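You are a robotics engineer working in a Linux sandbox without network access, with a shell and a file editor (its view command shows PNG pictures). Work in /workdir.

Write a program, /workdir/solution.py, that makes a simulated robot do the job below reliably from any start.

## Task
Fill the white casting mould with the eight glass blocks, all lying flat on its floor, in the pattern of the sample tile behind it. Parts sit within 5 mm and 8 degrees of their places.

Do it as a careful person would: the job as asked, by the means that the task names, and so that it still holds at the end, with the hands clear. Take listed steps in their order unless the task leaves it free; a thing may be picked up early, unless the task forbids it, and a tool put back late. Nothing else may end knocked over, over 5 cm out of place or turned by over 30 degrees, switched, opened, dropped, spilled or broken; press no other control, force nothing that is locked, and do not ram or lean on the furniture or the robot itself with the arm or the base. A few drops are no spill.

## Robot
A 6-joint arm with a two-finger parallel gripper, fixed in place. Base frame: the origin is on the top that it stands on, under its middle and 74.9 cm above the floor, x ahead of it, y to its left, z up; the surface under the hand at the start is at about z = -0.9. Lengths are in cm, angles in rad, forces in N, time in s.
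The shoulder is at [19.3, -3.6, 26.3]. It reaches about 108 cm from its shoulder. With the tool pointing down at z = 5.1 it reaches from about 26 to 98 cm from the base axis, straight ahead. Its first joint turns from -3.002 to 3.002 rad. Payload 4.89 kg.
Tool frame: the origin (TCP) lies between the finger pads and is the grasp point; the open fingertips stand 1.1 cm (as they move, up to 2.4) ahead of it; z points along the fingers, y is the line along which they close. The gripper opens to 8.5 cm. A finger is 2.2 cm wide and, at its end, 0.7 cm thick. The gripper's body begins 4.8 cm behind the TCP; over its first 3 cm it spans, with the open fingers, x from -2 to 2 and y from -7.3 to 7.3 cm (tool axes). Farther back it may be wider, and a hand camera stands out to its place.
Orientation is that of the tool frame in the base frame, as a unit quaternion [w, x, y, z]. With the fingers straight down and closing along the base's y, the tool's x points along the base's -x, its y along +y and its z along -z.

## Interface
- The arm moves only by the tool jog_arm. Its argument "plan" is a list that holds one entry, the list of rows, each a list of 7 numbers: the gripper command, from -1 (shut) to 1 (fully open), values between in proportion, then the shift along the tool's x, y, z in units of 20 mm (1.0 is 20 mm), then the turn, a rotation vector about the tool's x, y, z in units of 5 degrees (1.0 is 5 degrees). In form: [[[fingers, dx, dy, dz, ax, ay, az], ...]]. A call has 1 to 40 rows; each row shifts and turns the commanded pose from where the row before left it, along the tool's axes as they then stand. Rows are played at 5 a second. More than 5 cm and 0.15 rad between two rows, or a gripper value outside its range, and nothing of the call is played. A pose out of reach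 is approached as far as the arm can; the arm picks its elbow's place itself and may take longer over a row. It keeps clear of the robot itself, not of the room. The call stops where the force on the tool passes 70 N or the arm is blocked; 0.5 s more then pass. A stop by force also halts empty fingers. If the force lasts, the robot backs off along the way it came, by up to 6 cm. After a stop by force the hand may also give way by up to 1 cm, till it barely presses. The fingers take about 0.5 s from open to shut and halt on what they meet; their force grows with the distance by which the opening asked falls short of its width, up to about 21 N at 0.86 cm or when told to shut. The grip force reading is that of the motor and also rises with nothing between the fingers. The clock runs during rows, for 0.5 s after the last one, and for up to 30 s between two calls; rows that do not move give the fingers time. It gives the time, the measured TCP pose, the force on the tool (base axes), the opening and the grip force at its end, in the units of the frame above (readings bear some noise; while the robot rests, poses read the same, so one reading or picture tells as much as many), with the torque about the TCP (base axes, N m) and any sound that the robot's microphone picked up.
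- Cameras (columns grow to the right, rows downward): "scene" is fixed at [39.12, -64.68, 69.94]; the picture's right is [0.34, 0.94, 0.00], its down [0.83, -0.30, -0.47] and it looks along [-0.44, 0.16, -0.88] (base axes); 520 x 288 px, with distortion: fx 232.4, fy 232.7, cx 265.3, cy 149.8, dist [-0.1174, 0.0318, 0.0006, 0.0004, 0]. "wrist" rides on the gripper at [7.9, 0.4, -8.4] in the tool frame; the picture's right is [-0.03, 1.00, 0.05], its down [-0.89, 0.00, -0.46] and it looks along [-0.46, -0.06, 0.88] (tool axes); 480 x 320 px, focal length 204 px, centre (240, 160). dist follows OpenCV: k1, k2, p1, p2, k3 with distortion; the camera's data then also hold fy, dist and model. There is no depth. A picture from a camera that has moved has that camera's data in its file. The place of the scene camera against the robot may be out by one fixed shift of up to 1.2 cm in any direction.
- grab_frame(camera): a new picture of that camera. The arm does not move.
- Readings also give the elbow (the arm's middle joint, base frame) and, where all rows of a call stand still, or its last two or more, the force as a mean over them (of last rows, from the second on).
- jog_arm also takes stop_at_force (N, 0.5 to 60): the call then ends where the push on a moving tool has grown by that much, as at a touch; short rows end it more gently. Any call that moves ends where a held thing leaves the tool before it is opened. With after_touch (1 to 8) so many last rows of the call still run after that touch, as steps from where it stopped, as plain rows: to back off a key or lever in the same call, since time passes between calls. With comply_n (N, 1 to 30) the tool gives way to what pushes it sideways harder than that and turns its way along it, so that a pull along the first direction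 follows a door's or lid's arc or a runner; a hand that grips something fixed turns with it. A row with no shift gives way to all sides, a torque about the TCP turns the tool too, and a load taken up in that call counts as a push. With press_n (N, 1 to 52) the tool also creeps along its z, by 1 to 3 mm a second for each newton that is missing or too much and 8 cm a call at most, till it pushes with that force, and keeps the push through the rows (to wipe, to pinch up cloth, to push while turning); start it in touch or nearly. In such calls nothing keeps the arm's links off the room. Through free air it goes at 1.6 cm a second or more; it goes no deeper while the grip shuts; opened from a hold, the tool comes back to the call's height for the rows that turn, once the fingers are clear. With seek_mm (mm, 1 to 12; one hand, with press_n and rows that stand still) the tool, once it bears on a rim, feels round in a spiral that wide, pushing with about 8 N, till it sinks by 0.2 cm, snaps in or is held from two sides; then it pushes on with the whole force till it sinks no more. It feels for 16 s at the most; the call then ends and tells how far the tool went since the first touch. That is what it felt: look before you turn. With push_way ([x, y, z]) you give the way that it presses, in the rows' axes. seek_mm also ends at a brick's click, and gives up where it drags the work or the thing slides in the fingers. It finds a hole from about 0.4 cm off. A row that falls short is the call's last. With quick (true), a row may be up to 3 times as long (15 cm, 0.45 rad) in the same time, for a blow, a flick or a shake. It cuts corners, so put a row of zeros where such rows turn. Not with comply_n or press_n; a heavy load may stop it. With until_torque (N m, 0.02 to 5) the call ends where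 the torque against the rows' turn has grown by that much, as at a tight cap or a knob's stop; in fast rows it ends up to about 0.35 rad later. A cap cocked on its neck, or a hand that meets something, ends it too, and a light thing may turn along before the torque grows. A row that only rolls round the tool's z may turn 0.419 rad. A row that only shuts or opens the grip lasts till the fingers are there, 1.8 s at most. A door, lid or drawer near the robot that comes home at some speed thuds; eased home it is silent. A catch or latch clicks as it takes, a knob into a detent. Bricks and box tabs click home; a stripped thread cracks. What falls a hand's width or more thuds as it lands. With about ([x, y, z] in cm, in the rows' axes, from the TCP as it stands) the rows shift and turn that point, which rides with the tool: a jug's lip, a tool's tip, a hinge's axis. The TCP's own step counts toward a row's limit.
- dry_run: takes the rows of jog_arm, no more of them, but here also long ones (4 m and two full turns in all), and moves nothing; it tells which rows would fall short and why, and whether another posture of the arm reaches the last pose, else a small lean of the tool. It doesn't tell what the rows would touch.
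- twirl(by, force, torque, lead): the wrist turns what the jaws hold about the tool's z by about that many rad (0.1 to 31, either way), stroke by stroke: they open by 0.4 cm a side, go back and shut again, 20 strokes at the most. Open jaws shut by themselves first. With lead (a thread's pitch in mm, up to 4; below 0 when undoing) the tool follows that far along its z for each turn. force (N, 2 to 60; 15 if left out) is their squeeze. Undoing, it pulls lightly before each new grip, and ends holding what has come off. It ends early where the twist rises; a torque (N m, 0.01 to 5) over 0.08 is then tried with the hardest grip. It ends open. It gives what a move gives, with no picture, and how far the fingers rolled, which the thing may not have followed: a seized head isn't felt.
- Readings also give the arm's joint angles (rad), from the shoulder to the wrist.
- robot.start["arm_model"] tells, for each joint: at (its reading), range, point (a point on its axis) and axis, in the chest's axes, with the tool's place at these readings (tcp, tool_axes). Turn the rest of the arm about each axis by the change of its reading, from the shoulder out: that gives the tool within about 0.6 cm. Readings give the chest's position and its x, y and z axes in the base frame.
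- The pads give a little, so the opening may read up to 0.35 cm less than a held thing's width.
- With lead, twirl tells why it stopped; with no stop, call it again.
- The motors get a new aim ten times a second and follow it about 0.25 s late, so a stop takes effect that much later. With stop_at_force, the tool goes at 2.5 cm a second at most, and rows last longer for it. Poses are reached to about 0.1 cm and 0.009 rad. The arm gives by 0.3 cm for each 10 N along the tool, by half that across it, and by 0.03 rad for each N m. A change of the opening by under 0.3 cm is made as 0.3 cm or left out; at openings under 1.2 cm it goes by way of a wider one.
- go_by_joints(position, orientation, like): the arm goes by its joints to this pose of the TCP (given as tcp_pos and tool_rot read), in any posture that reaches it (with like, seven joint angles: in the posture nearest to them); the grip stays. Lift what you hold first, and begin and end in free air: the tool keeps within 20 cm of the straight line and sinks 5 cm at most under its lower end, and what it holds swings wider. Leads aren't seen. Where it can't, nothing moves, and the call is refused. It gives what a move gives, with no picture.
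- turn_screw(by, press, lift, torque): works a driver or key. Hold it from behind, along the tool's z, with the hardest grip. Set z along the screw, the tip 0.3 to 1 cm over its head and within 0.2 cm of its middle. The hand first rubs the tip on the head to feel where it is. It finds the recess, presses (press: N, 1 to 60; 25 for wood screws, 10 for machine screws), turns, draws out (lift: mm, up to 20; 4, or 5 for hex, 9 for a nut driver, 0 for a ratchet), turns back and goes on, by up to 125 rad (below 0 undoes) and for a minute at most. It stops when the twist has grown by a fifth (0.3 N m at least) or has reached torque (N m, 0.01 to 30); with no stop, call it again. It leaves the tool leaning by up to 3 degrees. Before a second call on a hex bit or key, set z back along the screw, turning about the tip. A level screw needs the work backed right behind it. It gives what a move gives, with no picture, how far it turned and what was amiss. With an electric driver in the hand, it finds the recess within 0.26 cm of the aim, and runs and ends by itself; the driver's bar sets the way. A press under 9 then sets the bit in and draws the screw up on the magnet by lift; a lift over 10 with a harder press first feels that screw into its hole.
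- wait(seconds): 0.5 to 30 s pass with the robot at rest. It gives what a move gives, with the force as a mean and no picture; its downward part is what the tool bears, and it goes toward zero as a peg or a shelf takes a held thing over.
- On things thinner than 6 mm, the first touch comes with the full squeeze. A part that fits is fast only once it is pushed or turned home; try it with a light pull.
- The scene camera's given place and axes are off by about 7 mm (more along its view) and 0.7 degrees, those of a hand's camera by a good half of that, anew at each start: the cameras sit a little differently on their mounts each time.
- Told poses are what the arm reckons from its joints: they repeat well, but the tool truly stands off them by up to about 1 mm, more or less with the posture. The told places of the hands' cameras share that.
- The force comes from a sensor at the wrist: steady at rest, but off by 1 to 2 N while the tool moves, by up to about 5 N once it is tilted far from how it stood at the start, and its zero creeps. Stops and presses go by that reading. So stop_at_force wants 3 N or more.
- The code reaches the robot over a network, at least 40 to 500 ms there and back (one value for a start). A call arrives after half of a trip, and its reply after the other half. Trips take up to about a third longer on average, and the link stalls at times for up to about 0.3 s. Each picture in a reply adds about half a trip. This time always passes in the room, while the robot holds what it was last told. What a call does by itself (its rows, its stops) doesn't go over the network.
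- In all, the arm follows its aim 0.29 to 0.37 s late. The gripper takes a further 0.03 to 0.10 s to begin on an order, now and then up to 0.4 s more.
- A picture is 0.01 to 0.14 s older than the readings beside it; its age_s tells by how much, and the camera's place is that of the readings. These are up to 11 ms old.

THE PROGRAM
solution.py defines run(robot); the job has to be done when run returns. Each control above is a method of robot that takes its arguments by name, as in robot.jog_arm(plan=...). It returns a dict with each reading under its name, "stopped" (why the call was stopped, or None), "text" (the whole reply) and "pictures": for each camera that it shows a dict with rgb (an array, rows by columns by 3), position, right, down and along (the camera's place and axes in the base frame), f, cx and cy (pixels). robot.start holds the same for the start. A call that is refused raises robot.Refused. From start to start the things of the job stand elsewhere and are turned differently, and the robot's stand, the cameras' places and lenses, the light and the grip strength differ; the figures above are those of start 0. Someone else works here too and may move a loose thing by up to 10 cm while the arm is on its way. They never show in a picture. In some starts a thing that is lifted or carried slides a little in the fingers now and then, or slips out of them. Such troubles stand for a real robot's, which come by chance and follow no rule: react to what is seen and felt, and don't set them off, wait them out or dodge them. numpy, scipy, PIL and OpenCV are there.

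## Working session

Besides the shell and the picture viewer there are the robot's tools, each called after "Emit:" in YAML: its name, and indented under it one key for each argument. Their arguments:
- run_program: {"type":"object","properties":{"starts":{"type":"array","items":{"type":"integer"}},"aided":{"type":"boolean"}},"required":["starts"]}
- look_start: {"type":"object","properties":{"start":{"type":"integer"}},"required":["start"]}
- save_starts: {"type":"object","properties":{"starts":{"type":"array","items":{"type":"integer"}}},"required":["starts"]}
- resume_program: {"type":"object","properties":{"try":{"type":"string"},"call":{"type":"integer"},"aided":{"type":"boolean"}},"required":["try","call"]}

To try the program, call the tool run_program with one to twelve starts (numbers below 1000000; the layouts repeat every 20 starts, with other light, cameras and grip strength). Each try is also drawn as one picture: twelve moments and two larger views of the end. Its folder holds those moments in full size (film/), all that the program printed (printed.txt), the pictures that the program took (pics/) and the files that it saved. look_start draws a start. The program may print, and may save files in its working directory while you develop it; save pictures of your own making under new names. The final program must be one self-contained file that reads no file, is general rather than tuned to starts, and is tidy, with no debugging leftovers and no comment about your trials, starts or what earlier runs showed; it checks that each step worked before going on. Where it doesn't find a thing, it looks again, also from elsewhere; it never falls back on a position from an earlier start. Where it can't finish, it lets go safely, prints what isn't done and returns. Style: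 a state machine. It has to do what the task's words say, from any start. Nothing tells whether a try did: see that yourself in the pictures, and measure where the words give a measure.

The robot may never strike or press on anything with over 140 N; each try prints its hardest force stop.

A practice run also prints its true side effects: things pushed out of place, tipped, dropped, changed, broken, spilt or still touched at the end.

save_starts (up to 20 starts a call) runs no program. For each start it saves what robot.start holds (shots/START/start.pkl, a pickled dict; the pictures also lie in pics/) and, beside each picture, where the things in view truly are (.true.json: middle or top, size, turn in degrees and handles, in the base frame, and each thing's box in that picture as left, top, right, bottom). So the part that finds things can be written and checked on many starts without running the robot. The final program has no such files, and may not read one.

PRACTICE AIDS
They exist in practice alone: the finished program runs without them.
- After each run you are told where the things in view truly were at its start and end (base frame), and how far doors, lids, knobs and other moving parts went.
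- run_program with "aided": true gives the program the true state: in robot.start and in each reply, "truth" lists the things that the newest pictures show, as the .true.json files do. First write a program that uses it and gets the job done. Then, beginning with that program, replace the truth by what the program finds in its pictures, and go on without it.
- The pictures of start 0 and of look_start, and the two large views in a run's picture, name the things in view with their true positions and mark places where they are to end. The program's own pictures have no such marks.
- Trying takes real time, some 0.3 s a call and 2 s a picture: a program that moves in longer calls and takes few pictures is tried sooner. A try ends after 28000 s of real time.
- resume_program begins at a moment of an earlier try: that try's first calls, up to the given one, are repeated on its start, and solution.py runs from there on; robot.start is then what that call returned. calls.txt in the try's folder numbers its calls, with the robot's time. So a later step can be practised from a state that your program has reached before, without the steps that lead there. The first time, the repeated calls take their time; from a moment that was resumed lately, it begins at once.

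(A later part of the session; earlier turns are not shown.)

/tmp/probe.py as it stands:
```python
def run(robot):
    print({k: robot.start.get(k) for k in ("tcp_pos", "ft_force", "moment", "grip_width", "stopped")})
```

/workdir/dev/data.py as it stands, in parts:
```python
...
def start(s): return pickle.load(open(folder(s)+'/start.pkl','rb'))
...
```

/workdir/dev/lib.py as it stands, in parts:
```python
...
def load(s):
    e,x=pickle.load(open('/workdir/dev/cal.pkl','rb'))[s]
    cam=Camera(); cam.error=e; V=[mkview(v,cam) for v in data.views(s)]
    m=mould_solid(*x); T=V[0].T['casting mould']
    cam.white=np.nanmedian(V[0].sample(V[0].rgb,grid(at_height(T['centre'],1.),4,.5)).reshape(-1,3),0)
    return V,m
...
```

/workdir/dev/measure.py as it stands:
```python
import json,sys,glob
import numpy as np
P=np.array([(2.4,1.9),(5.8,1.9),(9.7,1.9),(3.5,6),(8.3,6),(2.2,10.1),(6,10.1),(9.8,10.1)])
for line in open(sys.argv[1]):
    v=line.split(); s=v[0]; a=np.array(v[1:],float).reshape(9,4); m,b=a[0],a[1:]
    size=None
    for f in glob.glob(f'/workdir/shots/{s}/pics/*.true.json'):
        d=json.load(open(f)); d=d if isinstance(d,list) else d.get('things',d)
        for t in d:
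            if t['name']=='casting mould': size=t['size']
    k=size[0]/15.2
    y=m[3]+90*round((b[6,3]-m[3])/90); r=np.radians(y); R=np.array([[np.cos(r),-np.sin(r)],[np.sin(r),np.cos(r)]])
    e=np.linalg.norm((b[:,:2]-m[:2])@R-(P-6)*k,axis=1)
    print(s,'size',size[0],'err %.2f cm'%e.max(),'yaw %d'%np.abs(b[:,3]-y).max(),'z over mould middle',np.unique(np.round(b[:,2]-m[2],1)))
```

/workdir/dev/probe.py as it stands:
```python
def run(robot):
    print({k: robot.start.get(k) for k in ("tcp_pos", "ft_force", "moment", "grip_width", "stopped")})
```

Emit:
resume_program:
  try: "031_start214"
  call: 214

```text
start 214: the program ran to its end; ended at 348 s after 0 calls; force stops 1, the hardest at 70 N; side effects: cast blue is still touched; picture: runs/037_start214/film.png
truly, at the start (base frame, cm): casting mould middle [53.1, -38.9, 0.5], turned -66.0 degrees; blue glass block middle [36.8, -19.5, 0.4], turned 83.0 degrees; teal glass block middle [76.0, -31.7, 0.4], turned 107.0 degrees; green glass block middle [45.4, -28.1, 0.4], turned -122.0 degrees; orange glass block middle [59.7, -61.4, 0.4], turned 13.0 degrees; yellow glass block middle [58.7, -19.0, 0.4], turned -25.0 degrees; purple glass block middle [41.3, -50.5, 0.4], turned -134.0 degrees; red glass block middle [65.9, -47.2, 0.4], turned -85.0 degrees; black glass block middle [44.9, -6.6, 0.4], turned -151.0 degrees; sample board middle [72.2, -14.4, 7.6], turned -41.0 degrees; pen pot middle [63.5, 4.0, 4.0], turned 101.0 degrees; clay pot middle [32.1, 3.6, 1.7], turned -73.0 degrees; blue glass puck middle [37.6, 14.8, 0.3], turned -86.0 degrees
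truly, at the end (base frame, cm): casting mould middle [53.0, -39.0, 0.5], turned -66.0 degrees; blue glass block middle [48.7, -37.3, 1.9], turned -66.0 degrees; teal glass block middle [49.2, -40.5, 1.8], turned -66.0 degrees; green glass block middle [50.8, -44.0, 1.8], turned -65.0 degrees; orange glass block middle [59.7, -61.4, 0.4], turned 13.0 degrees; yellow glass block middle [58.7, -19.0, 0.4], turned -25.0 degrees; purple glass block middle [55.2, -33.8, 1.8], turned -66.0 degrees; red glass block middle [56.7, -37.3, 1.8], turned -65.0 degrees; black glass block middle [58.3, -40.8, 1.8], turned -66.0 degrees; sample board middle [72.2, -14.4, 7.6], turned -41.0 degrees; pen pot middle [63.5, 4.0, 4.0], turned 101.0 degrees; clay pot middle [32.1, 3.6, 1.7], turned -73.0 degrees
truly, parts that move: small spray bottle trigger turns from 0 (shut) to 20 (open) degrees: -0 at the start, -0 to -0 on the way, -0 at the end
{'tcp_pos': [48.27, -36.35, 4.36], 'ft_force': [-0.9, 2.0, -1.3], 'moment': [-0.27, -0.14, 0.01], 'grip_width': 3.56, 'stopped': None}
```

```bash
cd /workdir && cp dev/final_031.py solution.py
```

```text
(no output)
```

```bash
cd /workdir && cp dev/probe.py solution.py
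```

```text
(no output)
```

Emit:
resume_program:
  try: "031_start214"
  call: 208

```text
start 214: the program ran to its end; ended at 336 s after 0 calls; force stops 1, the hardest at 70 N; side effects: cast blue is still touched; picture: runs/038_start214/film.png
truly, at the start (base frame, cm): casting mould middle [53.1, -38.9, 0.5], turned -66.0 degrees; blue glass block middle [36.8, -19.5, 0.4], turned 83.0 degrees; teal glass block middle [76.0, -31.7, 0.4], turned 107.0 degrees; green glass block middle [45.4, -28.1, 0.4], turned -122.0 degrees; orange glass block middle [59.7, -61.4, 0.4], turned 13.0 degrees; yellow glass block middle [58.7, -19.0, 0.4], turned -25.0 degrees; purple glass block middle [41.3, -50.5, 0.4], turned -134.0 degrees; red glass block middle [65.9, -47.2, 0.4], turned -85.0 degrees; black glass block middle [44.9, -6.6, 0.4], turned -151.0 degrees; sample board middle [72.2, -14.4, 7.6], turned -41.0 degrees; pen pot middle [63.5, 4.0, 4.0], turned 101.0 degrees; clay pot middle [32.1, 3.6, 1.7], turned -73.0 degrees; blue glass puck middle [37.6, 14.8, 0.3], turned -86.0 degrees
truly, at the end (base frame, cm): casting mould middle [53.0, -39.0, 0.5], turned -66.0 degrees; blue glass block middle [36.8, -19.5, 0.4], turned 83.0 degrees; teal glass block middle [49.2, -40.5, 1.8], turned -66.0 degrees; green glass block middle [50.8, -44.0, 1.8], turned -65.0 degrees; orange glass block middle [59.7, -61.4, 0.4], turned 13.0 degrees; yellow glass block middle [58.7, -19.0, 0.4], turned -25.0 degrees; purple glass block middle [55.2, -33.8, 1.8], turned -66.0 degrees; red glass block middle [56.7, -37.3, 1.8], turned -65.0 degrees; black glass block middle [58.3, -40.8, 1.8], turned -66.0 degrees; clay pot middle [32.1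, 3.6, 1.7], turned -73.0 degrees; blue glass puck middle [37.6, 14.8, 0.3], turned -86.0 degrees; support bar middle [24.4, 12.8, 0.1], turned 33.0 degrees; pen pot middle [63.5, 4.0, 4.0], turned 101.0 degrees; sample board middle [72.2, -14.4, 7.6], turned -41.0 degrees; support bar middle [21.1, 17.8, 0.1], turned 33.0 degrees
truly, parts that move: small spray bottle trigger turns from 0 (shut) to 20 (open) degrees: -0 at the start, -0 to -0 on the way, -0 at the end
{'tcp_pos': [36.62, -20.45, 2.85], 'ft_force': [-0.3, 1.2, -1.4], 'moment': [-0.17, -0.05, 0.0], 'grip_width': 3.56, 'stopped': 'stopped in row 3: the force on the tool passed its limit at 70 N (the readings are from after the stop); the commanded pose is now the measured one'}
```

```bash
cd /workdir && cp dev/final_031.py solution.py; ls runs/038_start214 runs/038_start214/pics | head -20
```

```text
runs/038_start214:
calls.txt
film
film.png
printed.txt
solution.pyls: cannot access 'runs/038_start214/pics': No such file or directory
```

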